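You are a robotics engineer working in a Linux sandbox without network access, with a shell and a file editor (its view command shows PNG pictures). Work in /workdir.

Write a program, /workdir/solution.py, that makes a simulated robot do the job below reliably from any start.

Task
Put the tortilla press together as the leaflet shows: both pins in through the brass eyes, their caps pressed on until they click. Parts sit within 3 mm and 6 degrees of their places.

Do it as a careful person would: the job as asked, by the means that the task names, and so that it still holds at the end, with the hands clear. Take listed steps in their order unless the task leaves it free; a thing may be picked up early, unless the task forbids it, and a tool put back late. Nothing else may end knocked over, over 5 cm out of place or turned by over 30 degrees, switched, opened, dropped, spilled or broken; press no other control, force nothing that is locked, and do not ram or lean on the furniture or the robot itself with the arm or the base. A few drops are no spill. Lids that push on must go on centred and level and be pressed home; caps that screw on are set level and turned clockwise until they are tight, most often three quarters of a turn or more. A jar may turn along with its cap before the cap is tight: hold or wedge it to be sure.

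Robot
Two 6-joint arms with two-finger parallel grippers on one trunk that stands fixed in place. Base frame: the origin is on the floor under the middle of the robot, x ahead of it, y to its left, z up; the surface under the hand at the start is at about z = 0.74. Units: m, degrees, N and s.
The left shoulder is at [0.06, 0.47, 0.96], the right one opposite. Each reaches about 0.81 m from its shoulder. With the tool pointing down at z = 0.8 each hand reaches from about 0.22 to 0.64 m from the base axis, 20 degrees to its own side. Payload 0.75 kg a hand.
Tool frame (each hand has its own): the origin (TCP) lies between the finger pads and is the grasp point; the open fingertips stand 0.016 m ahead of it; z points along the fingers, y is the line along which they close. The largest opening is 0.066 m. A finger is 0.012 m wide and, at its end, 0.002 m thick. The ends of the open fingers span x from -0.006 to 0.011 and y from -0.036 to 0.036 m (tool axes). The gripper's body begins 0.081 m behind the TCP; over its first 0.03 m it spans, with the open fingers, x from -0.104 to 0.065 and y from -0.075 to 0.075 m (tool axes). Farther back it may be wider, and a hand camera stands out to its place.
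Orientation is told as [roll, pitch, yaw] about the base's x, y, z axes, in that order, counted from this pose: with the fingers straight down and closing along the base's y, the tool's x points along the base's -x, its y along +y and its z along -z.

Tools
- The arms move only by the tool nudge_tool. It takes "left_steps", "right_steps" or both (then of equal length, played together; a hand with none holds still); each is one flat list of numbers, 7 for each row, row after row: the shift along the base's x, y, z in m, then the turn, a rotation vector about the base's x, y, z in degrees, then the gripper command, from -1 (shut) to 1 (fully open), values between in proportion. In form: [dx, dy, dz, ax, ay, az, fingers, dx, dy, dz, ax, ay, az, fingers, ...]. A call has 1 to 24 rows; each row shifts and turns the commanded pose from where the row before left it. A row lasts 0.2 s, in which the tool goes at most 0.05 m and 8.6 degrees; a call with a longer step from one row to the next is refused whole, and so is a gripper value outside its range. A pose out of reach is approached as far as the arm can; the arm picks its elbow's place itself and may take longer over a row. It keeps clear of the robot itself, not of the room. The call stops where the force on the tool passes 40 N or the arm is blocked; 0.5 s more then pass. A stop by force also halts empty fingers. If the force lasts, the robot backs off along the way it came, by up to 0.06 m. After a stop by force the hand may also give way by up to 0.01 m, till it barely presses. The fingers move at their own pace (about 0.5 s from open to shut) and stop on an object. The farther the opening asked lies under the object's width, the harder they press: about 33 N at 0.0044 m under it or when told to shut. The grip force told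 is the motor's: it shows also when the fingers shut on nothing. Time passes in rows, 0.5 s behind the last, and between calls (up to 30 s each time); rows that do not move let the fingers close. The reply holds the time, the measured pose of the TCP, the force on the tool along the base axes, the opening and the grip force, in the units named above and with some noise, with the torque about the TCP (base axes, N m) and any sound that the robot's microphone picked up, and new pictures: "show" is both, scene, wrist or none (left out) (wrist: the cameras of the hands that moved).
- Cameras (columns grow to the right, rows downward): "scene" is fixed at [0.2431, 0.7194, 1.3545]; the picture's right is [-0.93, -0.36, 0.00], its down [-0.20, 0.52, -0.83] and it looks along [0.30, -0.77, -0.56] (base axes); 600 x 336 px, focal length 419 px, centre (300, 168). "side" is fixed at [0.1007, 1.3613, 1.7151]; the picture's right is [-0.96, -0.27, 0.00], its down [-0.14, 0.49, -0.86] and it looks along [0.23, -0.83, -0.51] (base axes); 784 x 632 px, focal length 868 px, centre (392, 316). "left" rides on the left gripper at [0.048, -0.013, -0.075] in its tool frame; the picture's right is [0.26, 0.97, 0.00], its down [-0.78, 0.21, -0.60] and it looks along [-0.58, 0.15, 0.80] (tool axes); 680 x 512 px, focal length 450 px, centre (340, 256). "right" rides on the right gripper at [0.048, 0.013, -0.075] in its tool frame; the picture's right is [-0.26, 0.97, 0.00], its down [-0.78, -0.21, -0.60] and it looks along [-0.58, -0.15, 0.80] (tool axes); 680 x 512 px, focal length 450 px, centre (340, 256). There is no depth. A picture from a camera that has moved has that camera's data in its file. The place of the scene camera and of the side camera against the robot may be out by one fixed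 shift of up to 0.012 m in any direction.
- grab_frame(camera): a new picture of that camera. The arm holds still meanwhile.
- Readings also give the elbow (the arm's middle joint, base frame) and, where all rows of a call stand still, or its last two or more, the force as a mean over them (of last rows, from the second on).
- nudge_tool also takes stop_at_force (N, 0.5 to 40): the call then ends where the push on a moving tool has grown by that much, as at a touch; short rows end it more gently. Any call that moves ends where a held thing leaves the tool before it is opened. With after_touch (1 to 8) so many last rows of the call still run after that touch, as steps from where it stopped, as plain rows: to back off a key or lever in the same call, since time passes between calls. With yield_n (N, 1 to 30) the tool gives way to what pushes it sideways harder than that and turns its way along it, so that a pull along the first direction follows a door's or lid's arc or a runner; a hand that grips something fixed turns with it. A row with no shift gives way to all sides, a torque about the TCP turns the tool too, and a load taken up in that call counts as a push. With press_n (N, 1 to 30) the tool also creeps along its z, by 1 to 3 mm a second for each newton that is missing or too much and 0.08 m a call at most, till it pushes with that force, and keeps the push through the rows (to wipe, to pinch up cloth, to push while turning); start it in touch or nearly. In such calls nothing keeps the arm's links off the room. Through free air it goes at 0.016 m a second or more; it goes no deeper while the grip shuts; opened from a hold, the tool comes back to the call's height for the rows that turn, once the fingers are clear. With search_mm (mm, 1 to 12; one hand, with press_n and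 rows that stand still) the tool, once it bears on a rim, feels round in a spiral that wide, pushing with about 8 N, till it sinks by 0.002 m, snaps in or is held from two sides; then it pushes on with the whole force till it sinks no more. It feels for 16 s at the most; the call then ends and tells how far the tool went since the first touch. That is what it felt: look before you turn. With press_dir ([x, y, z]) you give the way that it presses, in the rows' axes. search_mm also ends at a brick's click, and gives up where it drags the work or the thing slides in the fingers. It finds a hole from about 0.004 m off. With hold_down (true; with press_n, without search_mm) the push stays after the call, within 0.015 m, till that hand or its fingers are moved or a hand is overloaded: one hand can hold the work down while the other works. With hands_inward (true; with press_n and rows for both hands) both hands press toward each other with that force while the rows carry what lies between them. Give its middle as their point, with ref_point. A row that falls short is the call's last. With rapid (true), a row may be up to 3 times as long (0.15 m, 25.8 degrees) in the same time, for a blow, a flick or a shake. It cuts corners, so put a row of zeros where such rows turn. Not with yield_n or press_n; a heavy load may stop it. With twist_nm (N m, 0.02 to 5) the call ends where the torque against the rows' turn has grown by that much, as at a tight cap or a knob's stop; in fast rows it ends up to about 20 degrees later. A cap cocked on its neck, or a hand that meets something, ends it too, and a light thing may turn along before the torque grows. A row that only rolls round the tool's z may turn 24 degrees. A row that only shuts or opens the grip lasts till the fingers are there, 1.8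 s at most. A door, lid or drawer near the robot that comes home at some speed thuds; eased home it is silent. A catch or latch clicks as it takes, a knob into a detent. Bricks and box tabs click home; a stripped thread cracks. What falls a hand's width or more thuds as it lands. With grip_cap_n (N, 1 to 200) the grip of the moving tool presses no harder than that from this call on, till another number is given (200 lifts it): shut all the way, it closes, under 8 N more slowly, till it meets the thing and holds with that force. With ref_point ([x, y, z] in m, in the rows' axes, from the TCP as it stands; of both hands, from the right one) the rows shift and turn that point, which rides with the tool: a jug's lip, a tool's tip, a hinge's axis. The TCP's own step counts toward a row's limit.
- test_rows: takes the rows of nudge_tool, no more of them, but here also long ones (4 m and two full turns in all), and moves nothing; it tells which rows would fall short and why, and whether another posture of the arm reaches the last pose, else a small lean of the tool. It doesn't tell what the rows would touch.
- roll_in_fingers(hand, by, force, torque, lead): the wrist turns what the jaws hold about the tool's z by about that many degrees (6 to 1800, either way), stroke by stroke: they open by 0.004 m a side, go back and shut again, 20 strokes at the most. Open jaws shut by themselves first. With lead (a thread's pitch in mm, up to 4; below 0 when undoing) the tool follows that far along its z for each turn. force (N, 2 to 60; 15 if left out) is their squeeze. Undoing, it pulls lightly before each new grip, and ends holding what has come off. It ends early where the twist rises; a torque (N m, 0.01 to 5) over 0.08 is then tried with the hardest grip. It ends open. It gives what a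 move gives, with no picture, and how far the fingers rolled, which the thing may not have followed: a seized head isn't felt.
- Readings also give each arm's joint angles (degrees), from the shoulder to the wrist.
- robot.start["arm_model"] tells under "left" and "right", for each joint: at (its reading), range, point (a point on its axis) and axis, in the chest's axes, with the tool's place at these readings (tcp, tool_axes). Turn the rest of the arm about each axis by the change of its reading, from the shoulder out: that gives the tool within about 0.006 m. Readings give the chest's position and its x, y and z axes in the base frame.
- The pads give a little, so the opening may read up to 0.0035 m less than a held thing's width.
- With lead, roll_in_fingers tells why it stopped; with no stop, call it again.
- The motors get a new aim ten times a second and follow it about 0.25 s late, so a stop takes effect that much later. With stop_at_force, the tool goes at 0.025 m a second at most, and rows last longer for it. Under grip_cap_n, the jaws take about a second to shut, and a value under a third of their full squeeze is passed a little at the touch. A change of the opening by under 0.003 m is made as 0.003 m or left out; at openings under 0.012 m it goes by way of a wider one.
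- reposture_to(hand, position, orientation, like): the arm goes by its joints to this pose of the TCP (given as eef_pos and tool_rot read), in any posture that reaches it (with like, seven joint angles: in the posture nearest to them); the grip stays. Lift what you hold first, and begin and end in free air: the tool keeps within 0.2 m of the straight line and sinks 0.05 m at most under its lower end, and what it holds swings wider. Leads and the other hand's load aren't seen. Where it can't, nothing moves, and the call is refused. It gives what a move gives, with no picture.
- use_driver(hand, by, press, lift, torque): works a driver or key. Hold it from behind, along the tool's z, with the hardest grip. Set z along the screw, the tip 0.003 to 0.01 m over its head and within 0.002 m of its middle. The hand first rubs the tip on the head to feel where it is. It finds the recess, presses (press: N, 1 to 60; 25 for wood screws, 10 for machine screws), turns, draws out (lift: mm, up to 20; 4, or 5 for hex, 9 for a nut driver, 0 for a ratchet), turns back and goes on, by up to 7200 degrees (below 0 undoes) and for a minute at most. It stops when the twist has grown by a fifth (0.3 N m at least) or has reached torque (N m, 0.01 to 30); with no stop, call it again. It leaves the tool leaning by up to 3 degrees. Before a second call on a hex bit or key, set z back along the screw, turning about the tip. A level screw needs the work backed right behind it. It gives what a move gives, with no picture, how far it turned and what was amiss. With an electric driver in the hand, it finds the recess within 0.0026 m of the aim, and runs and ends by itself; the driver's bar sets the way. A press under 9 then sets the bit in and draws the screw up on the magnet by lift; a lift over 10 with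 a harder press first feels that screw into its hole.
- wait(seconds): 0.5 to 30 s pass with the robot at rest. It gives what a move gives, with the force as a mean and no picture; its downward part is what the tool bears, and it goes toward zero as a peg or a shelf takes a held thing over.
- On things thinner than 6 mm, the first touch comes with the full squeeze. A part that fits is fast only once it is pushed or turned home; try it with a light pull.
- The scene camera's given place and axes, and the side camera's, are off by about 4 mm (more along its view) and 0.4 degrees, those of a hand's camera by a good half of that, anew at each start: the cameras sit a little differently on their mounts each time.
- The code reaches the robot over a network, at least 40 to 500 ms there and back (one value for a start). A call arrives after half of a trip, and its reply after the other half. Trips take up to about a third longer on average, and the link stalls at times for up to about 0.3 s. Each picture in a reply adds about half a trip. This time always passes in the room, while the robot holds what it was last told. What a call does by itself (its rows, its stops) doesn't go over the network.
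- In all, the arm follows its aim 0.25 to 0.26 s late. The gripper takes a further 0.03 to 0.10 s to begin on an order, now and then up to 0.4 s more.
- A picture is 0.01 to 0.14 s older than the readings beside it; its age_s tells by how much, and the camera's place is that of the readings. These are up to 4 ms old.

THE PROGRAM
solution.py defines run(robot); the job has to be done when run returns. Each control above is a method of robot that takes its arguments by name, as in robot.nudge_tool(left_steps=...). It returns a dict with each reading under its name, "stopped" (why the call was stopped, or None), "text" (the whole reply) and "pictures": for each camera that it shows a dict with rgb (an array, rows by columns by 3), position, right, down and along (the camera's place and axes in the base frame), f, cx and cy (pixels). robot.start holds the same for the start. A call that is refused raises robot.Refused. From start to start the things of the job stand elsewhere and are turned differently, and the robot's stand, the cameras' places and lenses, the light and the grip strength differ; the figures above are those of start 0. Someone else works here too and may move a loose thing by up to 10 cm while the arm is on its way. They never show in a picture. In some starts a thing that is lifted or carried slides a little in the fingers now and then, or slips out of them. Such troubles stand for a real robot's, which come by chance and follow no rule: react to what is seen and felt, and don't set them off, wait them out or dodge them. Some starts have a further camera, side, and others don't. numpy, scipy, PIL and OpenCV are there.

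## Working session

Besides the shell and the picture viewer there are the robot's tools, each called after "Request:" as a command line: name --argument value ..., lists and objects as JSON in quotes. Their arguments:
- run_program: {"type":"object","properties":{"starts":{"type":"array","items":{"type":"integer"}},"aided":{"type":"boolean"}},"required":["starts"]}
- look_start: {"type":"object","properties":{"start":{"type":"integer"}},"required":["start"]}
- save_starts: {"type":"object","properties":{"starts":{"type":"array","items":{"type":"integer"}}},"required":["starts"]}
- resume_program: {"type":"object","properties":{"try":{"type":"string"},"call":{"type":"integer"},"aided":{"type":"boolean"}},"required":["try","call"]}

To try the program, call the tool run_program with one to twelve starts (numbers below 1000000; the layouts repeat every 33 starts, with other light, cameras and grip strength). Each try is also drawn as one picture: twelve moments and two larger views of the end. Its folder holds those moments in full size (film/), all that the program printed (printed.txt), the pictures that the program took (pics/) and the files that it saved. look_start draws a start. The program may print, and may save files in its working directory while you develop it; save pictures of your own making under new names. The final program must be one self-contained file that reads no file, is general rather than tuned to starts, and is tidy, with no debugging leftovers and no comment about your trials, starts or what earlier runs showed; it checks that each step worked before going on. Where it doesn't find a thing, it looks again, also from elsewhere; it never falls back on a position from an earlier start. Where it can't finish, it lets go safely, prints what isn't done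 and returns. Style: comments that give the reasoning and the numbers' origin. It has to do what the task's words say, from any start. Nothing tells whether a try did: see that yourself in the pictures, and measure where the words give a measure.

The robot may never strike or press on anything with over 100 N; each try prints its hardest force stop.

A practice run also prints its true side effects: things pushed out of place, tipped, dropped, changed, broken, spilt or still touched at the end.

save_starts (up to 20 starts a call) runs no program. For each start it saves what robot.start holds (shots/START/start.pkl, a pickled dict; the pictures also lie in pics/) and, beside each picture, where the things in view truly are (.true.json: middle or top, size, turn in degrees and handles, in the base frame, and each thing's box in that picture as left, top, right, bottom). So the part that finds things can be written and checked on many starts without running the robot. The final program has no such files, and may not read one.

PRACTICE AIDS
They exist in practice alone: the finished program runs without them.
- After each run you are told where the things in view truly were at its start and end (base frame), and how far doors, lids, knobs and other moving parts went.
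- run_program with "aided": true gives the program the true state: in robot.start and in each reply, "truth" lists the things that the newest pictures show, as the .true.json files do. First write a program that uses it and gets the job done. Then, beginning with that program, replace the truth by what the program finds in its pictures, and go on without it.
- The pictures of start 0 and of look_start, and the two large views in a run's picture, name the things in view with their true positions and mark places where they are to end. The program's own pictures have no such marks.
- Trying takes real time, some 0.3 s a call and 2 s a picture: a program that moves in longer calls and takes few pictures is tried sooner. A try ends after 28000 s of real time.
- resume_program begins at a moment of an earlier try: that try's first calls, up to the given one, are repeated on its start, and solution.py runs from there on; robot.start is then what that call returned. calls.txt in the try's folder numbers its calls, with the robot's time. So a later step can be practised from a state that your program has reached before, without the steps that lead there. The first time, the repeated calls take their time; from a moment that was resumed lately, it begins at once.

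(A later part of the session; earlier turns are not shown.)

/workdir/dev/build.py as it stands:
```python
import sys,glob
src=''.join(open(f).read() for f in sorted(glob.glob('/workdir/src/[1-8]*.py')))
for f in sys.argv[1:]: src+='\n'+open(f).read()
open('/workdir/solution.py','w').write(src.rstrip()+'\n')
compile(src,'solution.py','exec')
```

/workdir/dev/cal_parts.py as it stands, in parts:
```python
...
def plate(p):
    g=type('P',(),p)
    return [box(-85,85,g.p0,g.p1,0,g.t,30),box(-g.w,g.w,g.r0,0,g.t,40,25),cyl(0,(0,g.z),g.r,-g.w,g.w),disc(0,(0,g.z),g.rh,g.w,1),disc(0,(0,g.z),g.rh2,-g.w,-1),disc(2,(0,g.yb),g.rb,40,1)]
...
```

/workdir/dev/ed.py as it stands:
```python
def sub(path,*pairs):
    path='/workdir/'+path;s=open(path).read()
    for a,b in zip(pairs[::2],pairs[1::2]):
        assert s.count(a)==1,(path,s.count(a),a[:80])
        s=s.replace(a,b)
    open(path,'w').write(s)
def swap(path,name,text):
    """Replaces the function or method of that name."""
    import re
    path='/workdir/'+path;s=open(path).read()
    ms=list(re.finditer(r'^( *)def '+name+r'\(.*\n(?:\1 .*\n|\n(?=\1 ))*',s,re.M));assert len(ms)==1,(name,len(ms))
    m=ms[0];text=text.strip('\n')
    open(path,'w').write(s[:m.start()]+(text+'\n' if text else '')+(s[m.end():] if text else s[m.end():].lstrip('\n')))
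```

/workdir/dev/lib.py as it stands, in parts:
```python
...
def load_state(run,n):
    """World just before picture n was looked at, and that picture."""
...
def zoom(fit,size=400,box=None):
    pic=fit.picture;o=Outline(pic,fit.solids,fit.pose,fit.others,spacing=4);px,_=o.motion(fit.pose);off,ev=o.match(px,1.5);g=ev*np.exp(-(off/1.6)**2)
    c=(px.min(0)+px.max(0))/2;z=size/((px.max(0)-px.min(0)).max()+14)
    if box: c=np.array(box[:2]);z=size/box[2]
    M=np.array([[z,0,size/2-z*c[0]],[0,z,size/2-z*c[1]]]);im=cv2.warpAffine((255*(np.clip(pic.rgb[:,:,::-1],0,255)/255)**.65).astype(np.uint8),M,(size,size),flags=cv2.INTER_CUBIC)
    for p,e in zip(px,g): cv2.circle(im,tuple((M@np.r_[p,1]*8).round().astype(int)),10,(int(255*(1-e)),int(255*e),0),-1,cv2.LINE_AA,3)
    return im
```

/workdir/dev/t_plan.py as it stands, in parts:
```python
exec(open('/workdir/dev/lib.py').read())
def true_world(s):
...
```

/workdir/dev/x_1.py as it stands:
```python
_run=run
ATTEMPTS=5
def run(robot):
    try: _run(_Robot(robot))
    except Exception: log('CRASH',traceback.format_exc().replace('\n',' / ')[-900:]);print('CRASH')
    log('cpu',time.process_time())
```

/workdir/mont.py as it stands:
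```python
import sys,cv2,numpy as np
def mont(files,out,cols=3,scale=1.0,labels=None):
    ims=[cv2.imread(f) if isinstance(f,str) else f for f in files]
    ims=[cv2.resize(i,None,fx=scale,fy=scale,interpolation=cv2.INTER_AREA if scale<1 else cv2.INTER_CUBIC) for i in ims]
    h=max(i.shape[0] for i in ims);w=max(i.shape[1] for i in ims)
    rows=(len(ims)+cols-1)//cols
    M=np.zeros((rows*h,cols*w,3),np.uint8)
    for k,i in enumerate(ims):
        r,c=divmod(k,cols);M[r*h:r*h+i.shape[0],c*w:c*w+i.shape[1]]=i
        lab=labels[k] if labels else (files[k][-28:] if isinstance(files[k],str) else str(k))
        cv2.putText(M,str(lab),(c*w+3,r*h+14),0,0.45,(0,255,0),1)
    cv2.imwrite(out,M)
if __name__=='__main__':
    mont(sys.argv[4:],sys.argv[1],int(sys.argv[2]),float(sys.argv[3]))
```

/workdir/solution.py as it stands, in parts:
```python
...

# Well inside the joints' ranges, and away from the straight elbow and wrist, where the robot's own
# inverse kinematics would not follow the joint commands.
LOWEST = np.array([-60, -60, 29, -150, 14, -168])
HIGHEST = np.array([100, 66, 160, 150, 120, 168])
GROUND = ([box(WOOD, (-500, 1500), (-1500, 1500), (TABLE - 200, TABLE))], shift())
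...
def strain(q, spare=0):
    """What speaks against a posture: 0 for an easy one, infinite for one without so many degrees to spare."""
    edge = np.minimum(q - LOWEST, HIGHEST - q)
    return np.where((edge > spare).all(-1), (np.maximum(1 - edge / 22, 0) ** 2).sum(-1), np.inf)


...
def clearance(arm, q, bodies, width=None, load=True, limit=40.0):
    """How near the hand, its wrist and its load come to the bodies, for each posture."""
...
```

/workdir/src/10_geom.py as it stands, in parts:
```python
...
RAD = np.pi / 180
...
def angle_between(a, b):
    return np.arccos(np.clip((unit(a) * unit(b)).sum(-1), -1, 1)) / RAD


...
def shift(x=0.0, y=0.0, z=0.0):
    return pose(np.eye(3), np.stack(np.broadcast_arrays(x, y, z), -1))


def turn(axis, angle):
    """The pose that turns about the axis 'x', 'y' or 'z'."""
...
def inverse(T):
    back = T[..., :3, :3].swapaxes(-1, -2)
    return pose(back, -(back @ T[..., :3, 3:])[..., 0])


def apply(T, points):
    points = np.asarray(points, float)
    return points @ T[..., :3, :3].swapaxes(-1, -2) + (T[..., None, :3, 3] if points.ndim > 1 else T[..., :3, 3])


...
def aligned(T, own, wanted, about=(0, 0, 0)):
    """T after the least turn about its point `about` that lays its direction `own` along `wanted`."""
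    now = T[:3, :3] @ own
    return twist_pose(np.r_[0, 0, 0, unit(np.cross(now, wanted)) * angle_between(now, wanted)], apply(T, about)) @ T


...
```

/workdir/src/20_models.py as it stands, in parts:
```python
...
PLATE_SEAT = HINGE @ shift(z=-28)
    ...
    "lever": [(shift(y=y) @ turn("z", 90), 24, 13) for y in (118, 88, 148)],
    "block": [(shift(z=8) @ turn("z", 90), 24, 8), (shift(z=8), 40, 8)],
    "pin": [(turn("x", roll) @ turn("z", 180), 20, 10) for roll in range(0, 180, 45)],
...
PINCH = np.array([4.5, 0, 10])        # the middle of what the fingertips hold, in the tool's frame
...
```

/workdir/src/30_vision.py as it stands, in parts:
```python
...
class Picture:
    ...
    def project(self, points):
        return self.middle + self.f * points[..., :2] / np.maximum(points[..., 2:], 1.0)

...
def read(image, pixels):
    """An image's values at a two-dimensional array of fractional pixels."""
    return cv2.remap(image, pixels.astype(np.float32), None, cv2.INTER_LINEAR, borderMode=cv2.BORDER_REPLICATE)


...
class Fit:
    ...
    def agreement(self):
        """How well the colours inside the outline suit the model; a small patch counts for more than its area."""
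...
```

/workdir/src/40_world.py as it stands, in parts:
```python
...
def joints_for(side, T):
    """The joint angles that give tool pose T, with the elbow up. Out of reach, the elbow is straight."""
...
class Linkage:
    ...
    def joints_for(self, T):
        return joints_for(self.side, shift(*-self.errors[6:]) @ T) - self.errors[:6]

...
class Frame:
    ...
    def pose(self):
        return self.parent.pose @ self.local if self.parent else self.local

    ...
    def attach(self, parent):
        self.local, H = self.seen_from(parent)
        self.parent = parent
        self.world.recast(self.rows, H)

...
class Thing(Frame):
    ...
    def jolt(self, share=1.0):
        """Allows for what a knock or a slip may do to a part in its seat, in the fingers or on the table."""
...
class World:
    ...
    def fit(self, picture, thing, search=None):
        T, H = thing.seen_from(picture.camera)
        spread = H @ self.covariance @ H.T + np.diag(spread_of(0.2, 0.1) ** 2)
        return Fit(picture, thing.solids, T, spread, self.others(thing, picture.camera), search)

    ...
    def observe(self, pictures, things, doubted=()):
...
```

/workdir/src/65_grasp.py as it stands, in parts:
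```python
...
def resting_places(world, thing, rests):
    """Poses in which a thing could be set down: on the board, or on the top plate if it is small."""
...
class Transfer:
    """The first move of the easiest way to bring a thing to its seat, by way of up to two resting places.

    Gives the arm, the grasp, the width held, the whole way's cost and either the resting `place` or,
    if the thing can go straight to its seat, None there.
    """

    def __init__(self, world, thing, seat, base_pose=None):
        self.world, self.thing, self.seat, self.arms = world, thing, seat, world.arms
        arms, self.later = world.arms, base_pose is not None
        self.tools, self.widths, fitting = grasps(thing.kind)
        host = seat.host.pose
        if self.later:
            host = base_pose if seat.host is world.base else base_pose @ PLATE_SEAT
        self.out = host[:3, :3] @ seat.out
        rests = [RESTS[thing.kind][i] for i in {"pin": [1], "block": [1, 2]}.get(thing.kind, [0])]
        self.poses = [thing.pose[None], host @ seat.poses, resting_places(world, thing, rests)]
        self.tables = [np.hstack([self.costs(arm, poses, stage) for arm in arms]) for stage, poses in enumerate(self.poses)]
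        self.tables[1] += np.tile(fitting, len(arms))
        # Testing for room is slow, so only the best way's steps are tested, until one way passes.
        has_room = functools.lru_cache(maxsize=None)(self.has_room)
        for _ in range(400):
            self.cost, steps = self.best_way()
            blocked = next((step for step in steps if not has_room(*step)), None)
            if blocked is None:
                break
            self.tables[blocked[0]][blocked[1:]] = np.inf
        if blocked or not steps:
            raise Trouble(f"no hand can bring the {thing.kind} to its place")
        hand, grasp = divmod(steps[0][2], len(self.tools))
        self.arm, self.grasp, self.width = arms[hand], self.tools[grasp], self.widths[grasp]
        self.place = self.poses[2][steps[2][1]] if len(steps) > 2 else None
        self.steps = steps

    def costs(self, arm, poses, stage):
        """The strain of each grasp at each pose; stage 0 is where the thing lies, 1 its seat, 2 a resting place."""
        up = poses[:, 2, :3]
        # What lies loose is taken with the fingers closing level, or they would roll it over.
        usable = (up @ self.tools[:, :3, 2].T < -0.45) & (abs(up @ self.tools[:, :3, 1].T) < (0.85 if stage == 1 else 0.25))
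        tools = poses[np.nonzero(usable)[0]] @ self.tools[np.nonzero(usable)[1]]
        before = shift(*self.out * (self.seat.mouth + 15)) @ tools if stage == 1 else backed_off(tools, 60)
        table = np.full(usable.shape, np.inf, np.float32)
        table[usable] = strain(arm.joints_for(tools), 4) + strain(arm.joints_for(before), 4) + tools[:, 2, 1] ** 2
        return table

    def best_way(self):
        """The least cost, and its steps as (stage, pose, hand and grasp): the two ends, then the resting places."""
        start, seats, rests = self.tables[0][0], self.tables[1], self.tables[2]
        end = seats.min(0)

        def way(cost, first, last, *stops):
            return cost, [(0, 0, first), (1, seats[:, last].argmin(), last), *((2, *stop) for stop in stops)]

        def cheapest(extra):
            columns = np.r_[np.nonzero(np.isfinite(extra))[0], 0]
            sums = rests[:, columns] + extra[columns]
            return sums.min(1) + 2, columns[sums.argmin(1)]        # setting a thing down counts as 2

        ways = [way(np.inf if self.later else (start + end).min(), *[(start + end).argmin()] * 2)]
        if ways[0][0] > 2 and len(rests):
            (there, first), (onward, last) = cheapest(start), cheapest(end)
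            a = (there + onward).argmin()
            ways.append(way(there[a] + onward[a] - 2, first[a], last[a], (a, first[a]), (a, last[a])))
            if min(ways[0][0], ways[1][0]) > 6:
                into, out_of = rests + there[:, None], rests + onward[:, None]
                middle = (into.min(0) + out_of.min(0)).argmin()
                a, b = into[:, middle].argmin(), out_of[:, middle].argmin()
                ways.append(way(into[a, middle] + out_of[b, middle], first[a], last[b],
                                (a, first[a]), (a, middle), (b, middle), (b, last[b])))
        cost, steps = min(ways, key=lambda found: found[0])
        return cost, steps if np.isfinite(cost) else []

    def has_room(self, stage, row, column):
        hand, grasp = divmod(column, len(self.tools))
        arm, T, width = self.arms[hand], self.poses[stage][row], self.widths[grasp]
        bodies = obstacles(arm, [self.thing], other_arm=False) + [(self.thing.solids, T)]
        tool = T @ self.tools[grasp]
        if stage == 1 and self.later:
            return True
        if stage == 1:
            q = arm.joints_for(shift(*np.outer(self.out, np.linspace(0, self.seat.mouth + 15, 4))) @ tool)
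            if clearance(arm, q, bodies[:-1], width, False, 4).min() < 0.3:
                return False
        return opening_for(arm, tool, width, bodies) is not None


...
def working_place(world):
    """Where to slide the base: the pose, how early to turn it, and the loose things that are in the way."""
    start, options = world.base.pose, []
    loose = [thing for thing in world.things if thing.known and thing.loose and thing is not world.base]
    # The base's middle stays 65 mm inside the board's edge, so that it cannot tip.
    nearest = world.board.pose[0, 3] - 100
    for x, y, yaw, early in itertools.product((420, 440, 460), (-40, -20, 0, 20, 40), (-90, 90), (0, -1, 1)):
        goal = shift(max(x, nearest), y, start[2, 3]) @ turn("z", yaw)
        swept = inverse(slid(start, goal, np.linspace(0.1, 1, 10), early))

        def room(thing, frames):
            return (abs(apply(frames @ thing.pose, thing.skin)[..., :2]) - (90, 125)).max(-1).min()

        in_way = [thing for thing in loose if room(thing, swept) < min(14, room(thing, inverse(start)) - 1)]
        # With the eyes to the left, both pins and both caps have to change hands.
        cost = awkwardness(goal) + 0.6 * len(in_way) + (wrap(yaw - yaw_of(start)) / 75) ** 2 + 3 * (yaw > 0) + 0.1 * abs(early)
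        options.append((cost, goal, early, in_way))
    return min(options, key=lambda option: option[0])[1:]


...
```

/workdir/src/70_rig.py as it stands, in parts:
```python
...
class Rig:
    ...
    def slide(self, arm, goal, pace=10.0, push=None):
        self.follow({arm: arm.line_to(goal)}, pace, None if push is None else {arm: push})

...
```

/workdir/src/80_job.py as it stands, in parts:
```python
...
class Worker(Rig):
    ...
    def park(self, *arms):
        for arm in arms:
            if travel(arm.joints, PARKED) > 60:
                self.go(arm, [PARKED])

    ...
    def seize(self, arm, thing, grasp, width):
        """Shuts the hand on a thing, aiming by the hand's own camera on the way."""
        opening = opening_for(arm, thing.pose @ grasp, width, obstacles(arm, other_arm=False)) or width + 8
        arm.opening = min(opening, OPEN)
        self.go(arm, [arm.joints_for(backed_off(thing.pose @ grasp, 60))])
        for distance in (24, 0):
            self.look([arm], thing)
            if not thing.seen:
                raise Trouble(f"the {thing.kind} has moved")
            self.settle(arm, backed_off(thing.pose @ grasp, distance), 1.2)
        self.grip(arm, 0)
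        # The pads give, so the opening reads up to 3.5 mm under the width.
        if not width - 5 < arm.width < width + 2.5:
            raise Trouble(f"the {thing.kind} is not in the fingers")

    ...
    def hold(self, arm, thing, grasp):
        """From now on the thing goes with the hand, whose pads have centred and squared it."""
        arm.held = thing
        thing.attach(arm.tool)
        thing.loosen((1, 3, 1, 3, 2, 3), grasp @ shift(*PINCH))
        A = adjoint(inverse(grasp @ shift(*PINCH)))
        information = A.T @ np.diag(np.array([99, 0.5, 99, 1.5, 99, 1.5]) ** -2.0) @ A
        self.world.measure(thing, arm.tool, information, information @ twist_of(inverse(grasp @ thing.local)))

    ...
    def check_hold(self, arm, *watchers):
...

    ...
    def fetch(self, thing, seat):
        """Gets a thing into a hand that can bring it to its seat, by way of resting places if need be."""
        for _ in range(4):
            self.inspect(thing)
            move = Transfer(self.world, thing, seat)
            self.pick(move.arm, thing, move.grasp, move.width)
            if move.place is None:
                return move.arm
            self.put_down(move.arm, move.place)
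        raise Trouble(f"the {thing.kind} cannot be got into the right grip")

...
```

View /workdir/tmp/m1.png

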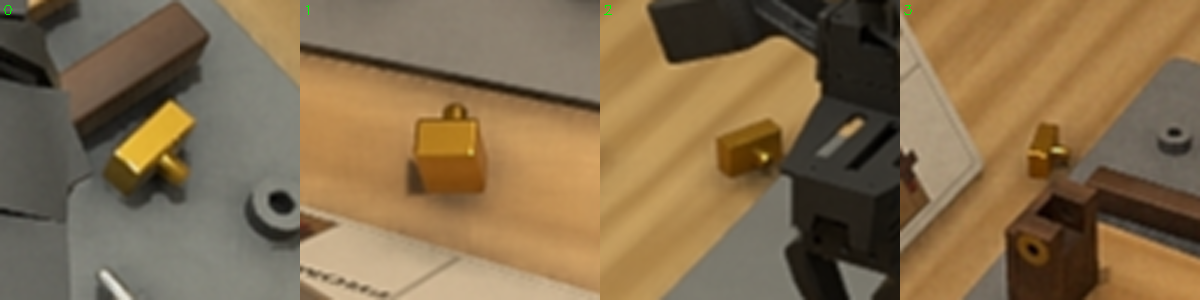

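```bash
cd /workdir && python3 - <<'E'
import sys;sys.path.insert(0,'dev')
from ed import *
sub('src/60_plan.py',"HIGHEST = np.array([100, 66,","HIGHEST = np.array([100, 70,","# Well inside the joints' ranges,","# Inside the joints' ranges,")
sub('src/20_models.py','''(shift(z=8), 40, 8)],''','''(shift(z=8), 40, 8),
              *((shift(0, y, 8) @ turn("x", 90), 16, 8) for y in (-13.5, 13.5))],''')
sub('src/65_grasp.py',
"""    Gives the arm, the grasp, the width held, the whole way's cost and either the resting `place` or,
    if the thing can go straight to its seat, None there.
    \"\"\"
""","""    Gives the arm, the grasp, the width held, the whole way's cost and either the resting `place` or,
    if the thing can go straight to its seat, None there. What lies too far off or too near something
    else is approached with a `skew`, and is tipped square by the fingers as they shut.
    \"\"\"

    LEANS = np.array([0, -12, 12, -24, 24])
    SKEWS = shift(*PINCH) @ shift(z=-20 * abs(np.sin(LEANS * RAD))) @ turn("x", LEANS) @ shift(*-PINCH)
""",
"""        self.poses = [thing.pose[None], host @ seat.poses, resting_places(world, thing, rests)]
""","""        self.poses = [np.array([thing.pose] * len(self.SKEWS)), host @ seat.poses, resting_places(world, thing, rests)]
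""",
"""        self.tables[1] += np.tile(fitting, len(arms))
""","""        self.tables[0] += abs(self.LEANS[:, None]) / 4
        self.tables[1] += np.tile(fitting, len(arms))
""",
"""        if self.later:
            host = base_pose if seat.host is world.base else base_pose @ PLATE_SEAT
""","""        self.coming = []
        if self.later:
            host = base_pose if seat.host is world.base else base_pose @ PLATE_SEAT
            self.coming = [(world.base.solids, base_pose), (world.plate.solids, base_pose @ PLATE_SEAT)]
""",
"""        self.steps = steps
""","""        self.skew = self.SKEWS[steps[0][1]]
        self.steps = steps
""",
"""        before = shift(*self.out * (self""","""        if stage == 0:
            tools = tools @ self.SKEWS[np.nonzero(usable)[0]]
        before = shift(*self.out * (self""",
"""        table[usable] = strain(arm.joints_for(tools), 4) + strain(arm.joints_for(before), 4) + tools[:, 2, 1] ** 2
""","""        table[usable] = strain(arm.joints_for(np.array([tools, before])), 5 if stage else 1).sum(0) + tools[:, 2, 1] ** 2
""",
"start, seats, rests = self.tables[0][0], self.tables[1], self.tables[2]\n        end = seats.min(0)","starts, seats, rests = self.tables\n        start, end = starts.min(0), seats.min(0)",
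"[(0, 0, first),","[(0, starts[:, first].argmin(), first),",
"""        tool = T @ self.tools[grasp]
        if stage == 1 and self.later:""","""        tool = T @ self.tools[grasp] @ self.SKEWS[0 if stage else row]
        if stage == 2 and clearance(arm, arm.joints_for(tool), self.coming, width + 15, False) < 6:
            return False
        if stage == 1 and self.later:""",
"""        in_way = [thing for thing in loose if room(thing, swept) < min(14, room(thing, inverse(start)) - 1)]
""","""        # Beside the finished press, a finger needs 17 mm to get down to what lies there.
        in_way = [thing for thing in loose
                  if room(thing, swept) < min(14, room(thing, inverse(start)) - 1) or room(thing, swept[-1]) < 23]
""")
swap('src/80_job.py','pick','''
    def pick(self, move):
        arm, thing = move.arm, move.thing
        self.park(arm.other)
        self.seize(arm, thing, move.grasp @ move.skew, move.width)
        self.hold(arm, thing, move.grasp)
        self.slide(arm, shift(z=50) @ arm.tool.pose)
        self.check_hold(arm)
''')
sub('src/80_job.py',"self.pick(move.arm, thing, move.grasp, move.width)","self.pick(move)",
"""        thing.attach(arm.tool)
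""","""        thing.attach(arm.tool)
        thing.local = aligned(thing.local, grasp[:3, 1], Y, apply(grasp, PINCH))
""",
"""        # The pads give, so the opening reads up to 3.5 mm under the width.
        if not width - 5 < arm.width < width + 2.5:""","""        # The pads give, so the opening reads up to 3.5 mm under the width; on a slant it reads more.
        if not width - 5 < arm.width < width + 6:""")
sub('src/85_job.py',"self.pick(move.arm, thing, move.grasp, move.width)","self.pick(move)")
E
export OMP_NUM_THREADS=1; (python3 dev/t_plan.py $(seq 0 2 32) > tmp/a.txt & python3 dev/t_plan.py $(seq 1 2 32) > tmp/b.txt; wait); cat tmp/a.txt tmp/b.txt | sort -n | sed -E 's/\|[a-z]{3} [01]\.[0-9][lr]//g; s/\[[^]]*\] -?90 //' | cut -c1-200
```

```text
0 6s a7.0>0.3 [420. -20.] -90 e0|rL12
1 7s a9.4>0.0 [420.   0.] -90 e0|mv lev 2.1|lT12
2 6s a67.5>0.0 [420.   0.] -90 e0|mv pla 2.1|rT12
3 6s a34.8>0.3 [420. -20.] -90 e0|mv lev 2.0|rT12
4 6s a60.5>0.5 [440.   0.] -90 e-1|mv lev 2.2|rT12
5 6s a14.1>0.3 [420.  20.] -90 e0|mv lev 2.2|lT12
6 11s a2.3>0.3 [420.  20.] 90 e0|mv lev 2.1|lL12|pin 2.0rl|cap 2.0lr|blo 2.2rr|pin 2.0rl|cap 2.1lr
7 5s a3.7>0.0 [420.   0.] -90 e0|lT12
8 6s a4.5>0.0 [420.   0.] -90 e0|rT12
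9 7s a24.8>1.2 [455.   0.] -90 e0|mv lev 2.2|lT12|pla 2.4ll
10 6s a9.2>0.0 [420.   0.] -90 e0|mv cap 2.0|mv pla 2.1|rT12
11 7s a30.0>1.1 [457.   0.] 90 e0|mv cap 2.2|mv pla 6.1|rL12|pin 2.2rl|cap 2.0lr|lev 2.1rr|pin 2.5rl
12 8s a17.7>0.1 [424.   0.] -90 e0|mv lev 2.1|lT12
13 10s a9.0>0.0 [420.   0.] -90 e0|mv cap 2.0|mv pla 2.1|rT12|blo 2.8rr
14 10s a6.0>0.0 [420.   0.] 90 e0|mv lev 2.0|lL12|pin 2.1rl|cap 2.0lr|pin 2.1rl|cap 2.1lr
15 7s a37.1>0.0 [420.   0.] -90 e0|mv lev 2.1|rT12
16 7s a7.2>0.0 [420.   0.] -90 e0|mv lev 2.1|lT12
17 7s a10.8>0.0 [420.   0.] -90 e0|lT12
18 7s a1.7>0.3 [420.  20.] -90 e0|lT12
19 6s a0.3>0.0 [420.   0.] -90 e0
20 8s a11.7>0.0 [420.   0.] -90 e0|mv lev 2.1|lT12
21 9s a12.2>0.0 [420.   0.] -90 e0|mv cap 2.0|mv pla 2.1|rT12|blo 2.2rr
22 8s a68.8>1.1 [452.   0.] -90 e-1|mv lev 2.2|rT12
23 11s a6.7>0.0 [420.   0.] 90 e0|mv lev 2.0|lL12|pin 2.1rl|cap 2.0lr|pin 2.1rl|cap 2.0lr
24 6s a4.1>0.0 [420.   0.] -90 e0|lT12
25 7s a9.4>0.0 [420.   0.] -90 e0|mv cap 2.0|mv lev 2.1|mv pla 2.1|rT12
26 7s a3.6>0.3 [420. -20.] -90 e0|rT12
27 7s a6.5>0.0 [420.   0.] -90 e0|mv lev 2.1|rT12
28 6s a0.2>0.0 [420.   0.] -90 e0
29 6s a5.1>0.0 [420.   0.] -90 e0|rT12
30 6s a2.2>0.0 [420.   0.] -90 e0|mv pla 2.1|lT12
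31 7s a12.0>0.0 [420.   0.] -90 e0|mv lev 2.1|rT12
32 6s a11.4>0.0 [420.   0.] -90 e0|mv pla 2.1|lT12
```

```bash
cd /workdir && python3 dev/build.py dev/trace.py dev/x_1.py && python3 -c "import solution"; nohup sh -c 'for i in 1 2 3 4; do sleep 200; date; ps aux --sort=-%cpu | head -8 | cut -c1-130; free -m | sed -n 2p; done' > tmp/ps.txt 2>&1 &
```

```text
(no output)
```

Request:
run_program --starts '[28,6,13,11,2,25]' --aided true

```text
start 28: the program ran to its end; ended at 635 s after 352 calls; force stops 0; side effects: none; picture: runs/014_start28/film.png
truly, at the start (base frame, m): press base middle [0.427, 0.008, 0.805], turned -90.0 degrees; top plate middle [0.447, 0.233, 0.772], turned -90.0 degrees; brass wear block middle [0.484, -0.288, 0.766], turned -42.0 degrees; walnut lever middle [0.405, -0.142, 0.765], turned -90.0 degrees; red-headed pivot pin middle [0.427, -0.255, 0.762], turned 172.0 degrees; red-headed pivot pin middle [0.352, -0.255, 0.762], turned 172.0 degrees; red pin cap middle [0.282, 0.277, 0.762], turned 175.0 degrees; red pin cap middle [0.282, 0.187, 0.762], turned 175.0 degrees; grey prep board middle [0.402, 0.008, 0.752], turned -90.0 degrees; press leaflet middle [0.692, 0.014, 0.873], turned -87.0 degrees
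truly, at the end (base frame, m): press base middle [0.423, 0.015, 0.805], turned -87.0 degrees; top plate middle [0.438, 0.019, 0.797], turned -89.0 degrees; brass wear block middle [0.475, 0.069, 0.807], turned 120.0 degrees; walnut lever middle [0.406, -0.142, 0.765], turned -90.0 degrees; red-headed pivot pin middle [0.526, 0.017, 0.805], turned 3.0 degrees; red-headed pivot pin middle [0.352, -0.255, 0.762], turned 172.0 degrees; red pin cap middle [0.282, 0.278, 0.762], turned 175.0 degrees; red pin cap middle [0.523, 0.062, 0.805], turned 4.0 degrees; red tape gun middle [0.474, 0.519, 0.769], turned 10.0 degrees
truly, parts that move: brown carton back bottom flap turns from 90 (shut) to 0 (open) degrees: 0 at the start, 0 to 0 on the way, 0 at the end; brown carton back wall turns from 90 (shut) to 0 (open) degrees: 178 at the start, 178 to 178 on the way, 178 at the end
Trouble: the block has moved.
Trouble: the block has moved.
Trouble: the block has moved.
Trouble: the block is not where it was.
Trouble: the block has slipped in the fingers.
Not done: wear block, lever, lever pin, lever cap.

start 6: the program ran to its end; ended at 90 s after 36 calls; force stops 0; side effects: press lever is still touched; picture: runs/014_start6/film.png
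truly, at the start (base frame, m): press base middle [0.439, 0.05, 0.805], turned 90.0 degrees; top plate middle [0.489, 0.291, 0.772], turned -88.0 degrees; brass wear block middle [0.536, -0.124, 0.764], turned 122.0 degrees; walnut lever middle [0.458, -0.085, 0.765], turned -88.0 degrees; red-headed pivot pin middle [0.482, -0.198, 0.762], turned 173.0 degrees; red-headed pivot pin middle [0.407, -0.2, 0.762], turned 173.0 degrees; red pin cap middle [0.323, 0.331, 0.762], turned 176.0 degrees; red pin cap middle [0.326, 0.241, 0.762], turned 176.0 degrees; grey prep board middle [0.45, 0.064, 0.752], turned -88.0 degrees
truly, at the end (base frame, m): press base middle [0.439, 0.05, 0.805], turned 90.0 degrees; top plate middle [0.489, 0.291, 0.772], turned -88.0 degrees; brass wear block middle [0.536, -0.124, 0.764], turned 101.0 degrees; walnut lever middle [0.307, -0.448, 1.089], turned 89.0 degrees; red-headed pivot pin middle [0.482, -0.198, 0.762], turned 173.0 degrees; red-headed pivot pin middle [0.407, -0.2, 0.762], turned 173.0 degrees; red pin cap middle [0.323, 0.331, 0.762], turned 176.0 degrees; red pin cap middle [0.326, 0.241, 0.762], turned 176.0 degrees; red tape gun middle [0.524, 0.569, 0.769], turned 10.0 degrees
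Trouble: the right arm has no free way.
Trouble: the right arm has no free way.
Trouble: the right arm has no free way.
Trouble: the right arm has no free way.
Trouble: the right arm has no free way.
Could not clear the hands: the right arm has no free way.
Not done: top plate, hinge pin, hinge cap, wear block, lever, lever pin, lever cap.

start 13: the program ran to its end; ended at 873 s after 393 calls; force stops 0; side effects: none; picture: runs/014_start13/film.png
truly, at the start (base frame, m): press base middle [0.489, -0.09, 0.805], turned -79.0 degrees; top plate middle [0.55, 0.14, 0.772], turned -90.0 degrees; brass wear block middle [0.7, -0.179, 0.76], turned -78.0 degrees; walnut lever middle [0.509, -0.235, 0.765], turned -90.0 degrees; red-headed pivot pin middle [0.53, -0.348, 0.762], turned 172.0 degrees; red-headed pivot pin middle [0.455, -0.348, 0.762], turned 172.0 degrees; red pin cap middle [0.385, 0.185, 0.762], turned 175.0 degrees; red pin cap middle [0.385, 0.095, 0.762], turned 175.0 degrees; grey prep board middle [0.505, -0.085, 0.752], turned -90.0 degrees
truly, at the end (base frame, m): press base middle [0.426, -0.012, 0.804], turned -91.0 degrees; top plate middle [0.441, -0.013, 0.796], turned -91.0 degrees; brass wear block middle [0.372, -0.172, 0.772], turned 61.0 degrees; walnut lever middle [0.509, -0.234, 0.765], turned -90.0 degrees; red-headed pivot pin middle [0.529, -0.018, 0.805], turned -4.0 degrees; red-headed pivot pin middle [0.455, -0.347, 0.762], turned 172.0 degrees; red pin cap middle [0.386, 0.186, 0.762], turned 175.0 degrees; red pin cap middle [0.53, 0.028, 0.805], turned 179.0 degrees; brown carton right bottom flap middle [0.415, 0.59, 0.744], turned to -0.0 degrees (shut 90.0, open 0.0); brown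 carton back bottom flap middle [0.411, 0.625, 0.751], turned to 0.0 degrees (shut 90.0, open 0.0); brown carton back wall middle [0.5, 0.625, 0.751], turned to 178.0 degrees (shut 90.0, open 0.0); red tape gun middle [0.574, 0.419, 0.769], turned 10.0 degrees
truly, parts that move: brown carton back bottom flap turns from 90 (shut) to 0 (open) degrees: 0 at the start, 0 to 0 on the way, 0 at the end; brown carton back wall turns from 90 (shut) to 0 (open) degrees: 178 at the start, 178 to 178 on the way, 178 at the end; brown carton right bottom flap turns from 90 (shut) to 0 (open) degrees: -0 at the start, -0 to -0 on the way, -0 at the end
Trouble: the block is not where it was.
Trouble: the block has moved.
Trouble: the block is not where it was.
Trouble: the block has moved.
Trouble: the block has moved.
Not done: wear block, lever, lever pin, lever cap.

start 11: the program ran to its end; ended at 639 s after 305 calls; force stops 0; side effects: none; picture: runs/014_start11/film.png
truly, at the start (base frame, m): press base middle [0.556, -0.14, 0.805], turned 93.0 degrees; top plate middle [0.594, 0.132, 0.772], turned -17.0 degrees; brass wear block middle [0.621, -0.346, 0.766], turned 45.0 degrees; walnut lever middle [0.555, -0.271, 0.765], turned -92.0 degrees; red-headed pivot pin middle [0.572, -0.384, 0.762], turned 170.0 degrees; red-headed pivot pin middle [0.497, -0.381, 0.762], turned 170.0 degrees; red pin cap middle [0.448, 0.154, 0.762], turned 172.0 degrees; red pin cap middle [0.444, 0.064, 0.762], turned 172.0 degrees; grey prep board middle [0.557, -0.121, 0.752], turned -92.0 degrees
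truly, at the end (base frame, m): press base middle [0.461, -0.002, 0.804], turned 90.0 degrees; top plate middle [0.616, 0.184, 0.772], turned 57.0 degrees; brass wear block middle [0.621, -0.346, 0.766], turned 45.0 degrees; walnut lever middle [0.555, -0.27, 0.765], turned -92.0 degrees; red-headed pivot pin middle [0.572, -0.384, 0.762], turned 169.0 degrees; red-headed pivot pin middle [0.497, -0.381, 0.762], turned 169.0 degrees; red pin cap middle [0.448, 0.155, 0.762], turned 172.0 degrees; red pin cap middle [0.417, -0.306, 0.762], turned -158.0 degrees
truly, parts that move: brown carton right bottom flap turns from 90 (shut) to 0 (open) degrees: -0 at the start, -0 to -0 on the way, -0 at the end; brown carton back bottom flap turns from 90 (shut) to 0 (open) degrees: 0 at the start, 0 to 0 on the way, 0 at the end
Trouble: the left arm has no free way.
Trouble: the left arm has no free way.
Trouble: the left arm has no free way.
Trouble: the left arm has no free way.
Trouble: the left arm has no free way.
Not done: top plate, hinge pin, hinge cap, wear block, lever, lever pin, lever cap.

start 2: the program ran to its end; ended at 924 s after 487 calls; force stops 0; side effects: none; picture: runs/014_start2/film.png
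truly, at the start (base frame, m): press base middle [0.495, -0.09, 0.805], turned 15.0 degrees; top plate middle [0.49, 0.192, 0.772], turned -89.0 degrees; brass wear block middle [0.598, -0.269, 0.766], turned 47.0 degrees; walnut lever middle [0.315, -0.309, 0.765], turned -175.0 degrees; red-headed pivot pin middle [0.476, -0.296, 0.762], turned 173.0 degrees; red-headed pivot pin middle [0.401, -0.297, 0.762], turned 173.0 degrees; red pin cap middle [0.325, 0.235, 0.762], turned 175.0 degrees; red pin cap middle [0.326, 0.145, 0.762], turned 175.0 degrees; grey prep board middle [0.448, -0.033, 0.752], turned -89.0 degrees
truly, at the end (base frame, m): press base middle [0.413, -0.009, 0.805], turned -89.0 degrees; top plate middle [0.427, -0.01, 0.797], turned -89.0 degrees; brass wear block middle [0.463, -0.009, 0.819], turned 91.0 degrees; walnut lever middle [0.539, -0.14, 0.765], turned -89.0 degrees; red-headed pivot pin middle [0.476, -0.295, 0.762], turned 172.0 degrees; red-headed pivot pin middle [0.516, -0.012, 0.804], turned -179.0 degrees; red pin cap middle [0.325, 0.236, 0.762], turned 175.0 degrees; red pin cap middle [0.515, 0.033, 0.804], turned -179.0 degrees; red tape gun middle [0.524, 0.519, 0.769], turned 10.0 degrees; brown carton back bottom flap middle [0.361, 0.725, 0.751], turned to 0.0 degrees (shut 90.0, open 0.0)
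truly, parts that move: brown carton back bottom flap turns from 90 (shut) to 0 (open) degrees: 0 at the start, 0 to 0 on the way, 0 at the end; brown carton back top flap turns from 90 (shut) to 0 (open) degrees: 0 at the start, 0 to 0 on the way, 0 at the end; brown carton back wall turns from 90 (shut) to 0 (open) degrees: 178 at the start, 178 to 178 on the way, 178 at the end
Trouble: the hinge pin is not to be seen.
Trouble: the pin is not where it was.
Trouble: the left arm has no free way.
Trouble: the left arm has no free way.
Trouble: the left arm has no free way.
Not done: lever, lever pin, lever cap.

start 25: the program ran to its end; ended at 960 s after 462 calls; force stops 0; side effects: none; picture: runs/014_start25/film.png
truly, at the start (base frame, m): press base middle [0.477, -0.09, 0.805], turned -89.0 degrees; top plate middle [0.486, 0.184, 0.772], turned -151.0 degrees; brass wear block middle [0.637, -0.387, 0.754], turned -153.0 degrees; walnut lever middle [0.316, -0.284, 0.765], turned 178.0 degrees; red-headed pivot pin middle [0.48, -0.353, 0.762], turned 172.0 degrees; red-headed pivot pin middle [0.405, -0.354, 0.762], turned 172.0 degrees; red pin cap middle [0.329, 0.178, 0.762], turned 175.0 degrees; red pin cap middle [0.33, 0.088, 0.762], turned 175.0 degrees; grey prep board middle [0.452, -0.091, 0.752], turned -89.0 degrees
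truly, at the end (base frame, m): press base middle [0.426, -0.011, 0.805], turned -95.0 degrees; top plate middle [0.441, -0.014, 0.797], turned -94.0 degrees; brass wear block middle [0.476, -0.016, 0.819], turned 85.0 degrees; walnut lever middle [0.563, -0.198, 0.765], turned -119.0 degrees; red-headed pivot pin middle [0.529, -0.024, 0.804], turned 175.0 degrees; red-headed pivot pin middle [0.405, -0.353, 0.762], turned 172.0 degrees; red pin cap middle [0.329, 0.178, 0.762], turned 175.0 degrees; red pin cap middle [0.532, 0.022, 0.804], turned 175.0 degrees; brown carton right bottom flap middle [0.365, 0.59, 0.744], turned to -0.0 degrees (shut 90.0, open 0.0); brown carton back bottom flap middle [0.361, 0.625, 0.751], turned to 0.0 degrees (shut 90.0, open 0.0); brown carton right wall middle [0.45, 0.59, 0.744], turned to 2.0 degrees (shut 90.0, open 0.0); red tape gun middle [0.524, 0.419, 0.769], turned 10.0 degrees; brown carton back wall middle [0.45, 0.625, 0.751], turned to 178.0 degrees (shut 90.0, open 0.0); brown carton back top flap middle [0.539, 0.625, 0.751], turned to 0.0 degrees (shut 90.0, open 0.0)
truly, parts that move: brown carton right bottom flap turns from 90 (shut) to 0 (open) degrees: -0 at the start, -0 to -0 on the way, -0 at the end; brown carton back bottom flap turns from 90 (shut) to 0 (open) degrees: 0 at the start, 0 to 0 on the way, 0 at the end; brown carton back wall turns from 90 (shut) to 0 (open) degrees: 178 at the start, 178 to 178 on the way, 178 at the end; brown carton back top flap turns from 90 (shut) to 0 (open) degrees: 0 at the start, 0 to 0 on the way, 0 at the end; brown carton right wall turns from 90 (shut) to 0 (open) degrees: 2 at the start, 2 to 2 on the way, 2 at the end
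Trouble: the right arm has no free way.
Trouble: the hinge cap is not to be seen.
Trouble: the cap has moved.
Trouble: the block has moved.
Trouble: the left arm has no free way.
Not done: lever, lever pin, lever cap.
```

```bash
cd /workdir; sed -n 11,20p tmp/ps.txt | cut -c1-100; grep -h cpu runs/014*/trace.txt; cat > dev/why <<'E'
#!/bin/bash
# why run [before] [max troubles]
W=${W:-150} /workdir/dev/tr $1 0 9999 | sed 's/| top plate [^|]*//; s/| hinge [^|]*//g' | grep -m ${3:-9} -B ${2:-3} -E 'TROUBLE|CRASH' 
E
chmod +x dev/why; echo S6; dev/why 014_start6 5 1; echo S11;dev/why 014_start11 5 1; echo S2; dev/why 014_start2 5 3; echo S25; dev/why 014_start25 4
```

```text
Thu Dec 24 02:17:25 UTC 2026
USER       PID %CPU %MEM    VSZ   RSS TTY      STAT START   TIME COMMAND
root         1  0.4  0.4  72448 18668 ?        S<Ll Dec23   0:41 /process_api --firecracker-init --a
Mem:            3984         990        2831          13         385        2994
 305  cpu 53.327820215
 393  cpu 77.472285974
 487  cpu 88.991175389
 462  cpu 85.316598372
 352  cpu 74.160886857
  36  cpu 21.95852363
S6
 21 pick
 24 seen [24] bas:r67/122 lev:r91/198 
 27 seen [27] bas:r81/79 lev:r82/225 
 33 seen [33] bas:r77/63 lev:r65/206 slip [-0.6 0 -0.1 -0.1 0.4 0.2]
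 33 put_down right [221 -194 766.]
 33 TROUBLE the right arm has no free way
S11
 123 pick
 126 seen [126] pla:l72/212 
 133 seen [133] pla:l73/242 
 137 seen [137] pla:l74/254 slip [0.1 -0 -2.2 -0.8 -0.5 0.1]
 137 present left top plate
 137 TROUBLE the left arm has no free way
S2
 133 creep left [425 -17 814.] 5.0 1.0
 136 let_go left base
 139 confirm top plate plate
 140 seen [140] bas:r68/281 pla:r79/202 
 140 fill hinge pin
 140 TROUBLE the hinge pin is not to be seen
--
 179 fill hinge pin
 179 fit_pin hinge pin pin
 179 inspect pin
 181 seen [181] boa:r76/120 
 181 find pin False [479.9 -300.9 761.7] -88 [-0 -0 1.] []
 181 TROUBLE the pin is not where it was
--
 363 pick
 367 seen [367] lev:r89/162 
 369 seen [369] lev:r85/209 
 375 seen [375] lev:r73/196 slip [0.4 -0 -0.6 -0 -0.3 0.2]
 375 present right lever
 377 TROUBLE the left arm has no free way
S25
 45 seen [45] bas:r74/38 lev:r86/161 
 51 seen [51] lev:r87/207 
 55 seen [55] lev:r73/200 slip [-0.2 -0 0 0 -0.6 -0.]
 55 put_down right [385 -437 766.]
 55 TROUBLE the right arm has no free way
--
 273 let_go right base
 276 confirm hinge pin pin
 277 seen [277] bas:r41/119 pla:r67/136 pin:r44/81 
 277 fill hinge cap
 277 TROUBLE the hinge cap is not to be seen
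--
 291 find cap True [332 100.3 762.1] -95 [-0 0 1.] [(62, 79)]
 291 plan 0.1 left z [-0.1 -0.7 -0.7] x [0.1 0.7 -0.7] place None
 291 pick
 293 seen [293] bas:l76/241 pla:l70/93 cap:l32/42 
 293 TROUBLE the cap has moved
--
 361 plan 0.1 right z [0.3 0.2 -0.9] x [-0.8 -0.4 -0.4] place None
 361 pick
 364 seen [364] blo:r81/73 
 366 seen [366] blo:r0/112 
 366 TROUBLE the block has moved
--
 437 seen [437] lev:r87/169 
 442 seen [442] lev:r83/178 
 448 seen [448] lev:r74/201 slip [-0.7 0 0.9 0.1 -0.1 -0.]
 448 present right lever
 450 TROUBLE the left arm has no free way
```

```bash
cd /workdir && (dev/why 014_start28 2; dev/why 014_start13 2; dev/tr 014_start2 0 20 | grep -E 'pin') | grep -E 'seen|find' | cut -c1-110; cat > dev/crops.py <<'E'
exec(open('/workdir/dev/lib.py').read())
# crops.py cols size run:n:thing ...   shows the expected place, the fit, and colour measures
ims=[];labs=[];S=int(sys.argv[2])
for a in sys.argv[3:]:
    run,n,i=a.split(':');run=run.replace('_','_start');w,p=load_state(run,int(n));th=w.things[int(i)]
    w.observe([p],[t for t in w.things[:3] if t is not th])
    if th.loose: th.jolt(.5)
    f=w.fit(p,th);px=p.project(apply(f.pose,th.skin));c=(px.min(0)+px.max(0))/2
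    ims.append(zoom(f,S,(*c,1.35*np.ptp(px,axis=0).max())));labs.append('%s q%d a%d w%d'%(a,100*f.quality,100*f.agreement(),100*getattr(f,'weakest',0)))
mont(ims,'tmp/m1.png',int(sys.argv[1]),1,labs)
E
```

```text
 210 seen [210] blo:r19/79 
 227 seen [227] blo:r57/65 
 229 seen [229] blo:r17/119 
 246 seen [246] blo:r54/66 
 248 seen [248] blo:r14/117 
 315 seen [315] bas:r75/228 pla:r82/270 boa:r73/57 blo:r24/85 | wear block [-0.6 0 0.4] 0.3
 315 find block False [478.3 7.3 818.5] 90 [0 0 1.] []
 336 seen [336] bas:l70/136 pla:l75/117 blo:l37/65 | wear block [-1.3 0 -0.4] 2.8
 340 seen [340] bas:l15/85 pla:l11/130 blo:l28/84 | wear block [-4.4 0.8 40.7] 3.2 slip [-1.2 0 -2 0 0.1 -0.]
 296 seen [296] boa:r80/110 
 296 find block False [706.6 -173.4 754.] -135 [-0 -0 1.] []
 338 seen [338] bas:r79/117 blo:r28/71 
 353 seen [353] boa:r70/90 
 353 find block False [372.3 -173.4 764.] -20 [-1 -0 -0.] []
 371 seen [371] bas:r83/118 blo:r30/73 
 389 seen [389] bas:r81/120 blo:r37/58 
 391 seen [391] bas:r71/79 blo:r29/94 
 7 find pin False [-37 -0 0.] 0 [0 0 1.] []
 7 find pin False [-37 -0 0.] 0 [0 0 1.] []
 9 find pin False [-37 -0 0.] 0 [0 0 1.] []
 9 find pin False [-37 -0 0.] 0 [0 0 1.] []
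 12 find pin False [-37 -0 0.] 0 [0 0 1.] []
 12 find pin False [-37 -0 0.] 0 [0 0 1.] []
 14 find pin False [-37 -0 0.] 0 [0 0 1.] []
 14 find pin False [-37 -0 0.] 0 [0 0 1.] []
 17 find pin False [-37 -0 0.] 0 [0 0 1.] []
 17 find pin False [-37 -0 0.] 0 [0 0 1.] []
 19 find pin False [-37 -0 0.] 0 [0 0 1.] []
 19 find pin False [-37 -0 0.] 0 [0 0 1.] []
```

```bash
cd /workdir && export OMP_NUM_THREADS=1; python3 dev/crops.py 4 350 014_28:210:5 014_28:229:5 014_28:315:5 014_28:340:5 014_13:296:5 014_13:338:5 014_13:353:5 014_13:391:5 014_25:366:5 014_25:293:8 014_25:293:9 014_2:181:6 && echo OK
```

```text
Traceback (most recent call last):
  File "/workdir/dev/crops.py", line 9, in <module>
    ims.append(zoom(f,S,(*c,1.35*np.ptp(px,axis=0).max())));labs.append('%s q%d a%d w%d'%(a,100*f.quality,100*f.agreement(),100*getattr(f,'weakest',0)))
               ~~~~^^^^^^^^^^^^^^^^^^^^^^^^^^^^^^^^^^^^^^^
  File "<string>", line 53, in zoom
  File "/workdir/src/30_vision.py", line 149, in match
    profile = sum(read(self.picture.rgb, line + k * along) for k in (-1.3, 0, 1.3))
  File "/workdir/src/30_vision.py", line 149, in <genexpr>
    profile = sum(read(self.picture.rgb, line + k * along) for k in (-1.3, 0, 1.3))
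                  ~~~~^^^^^^^^^^^^^^^^^^^^^^^^^^^^^^^^^^^^
  File "/workdir/src/30_vision.py", line 75, in read
    return cv2.remap(image, pixels.astype(np.float32), None, cv2.INTER_LINEAR, borderMode=cv2.BORDER_REPLICATE)
           ~~~~~~~~~^^^^^^^^^^^^^^^^^^^^^^^^^^^^^^^^^^^^^^^^^^^^^^^^^^^^^^^^^^^^^^^^^^^^^^^^^^^^^^^^^^^^^^^^^^^
cv2.error: OpenCV(4.12.0) /io/opencv/modules/imgproc/src/imgwarp.cpp:1703: error: (-215:Assertion failed) !_map1.empty() in function 'remap'
```

```bash
cd /workdir && export OMP_NUM_THREADS=1; python3 - <<'E'
import sys;sys.path.insert(0,'dev')
from ed import *
sub('dev/crops.py',"th=w.things[int(i)]","th=min([t for t in w.things if t.kind.startswith(i)],key=lambda t:angle_between(apply(inverse(p.camera.pose)@t.pose,t.middle),(0,-.2,1)))","    ims.append(zoom","    if f.size<1: continue\n    ims.append(zoom")
E
python3 dev/crops.py 4 350 014_28:210:blo 014_28:229:blo 014_28:315:blo 014_28:340:blo 014_13:296:blo 014_13:338:blo 014_13:353:blo 014_13:391:blo 014_25:366:blo 014_25:293:cap 014_25:291:cap 014_2:181:pin && echo OK
```

```text
OK
```

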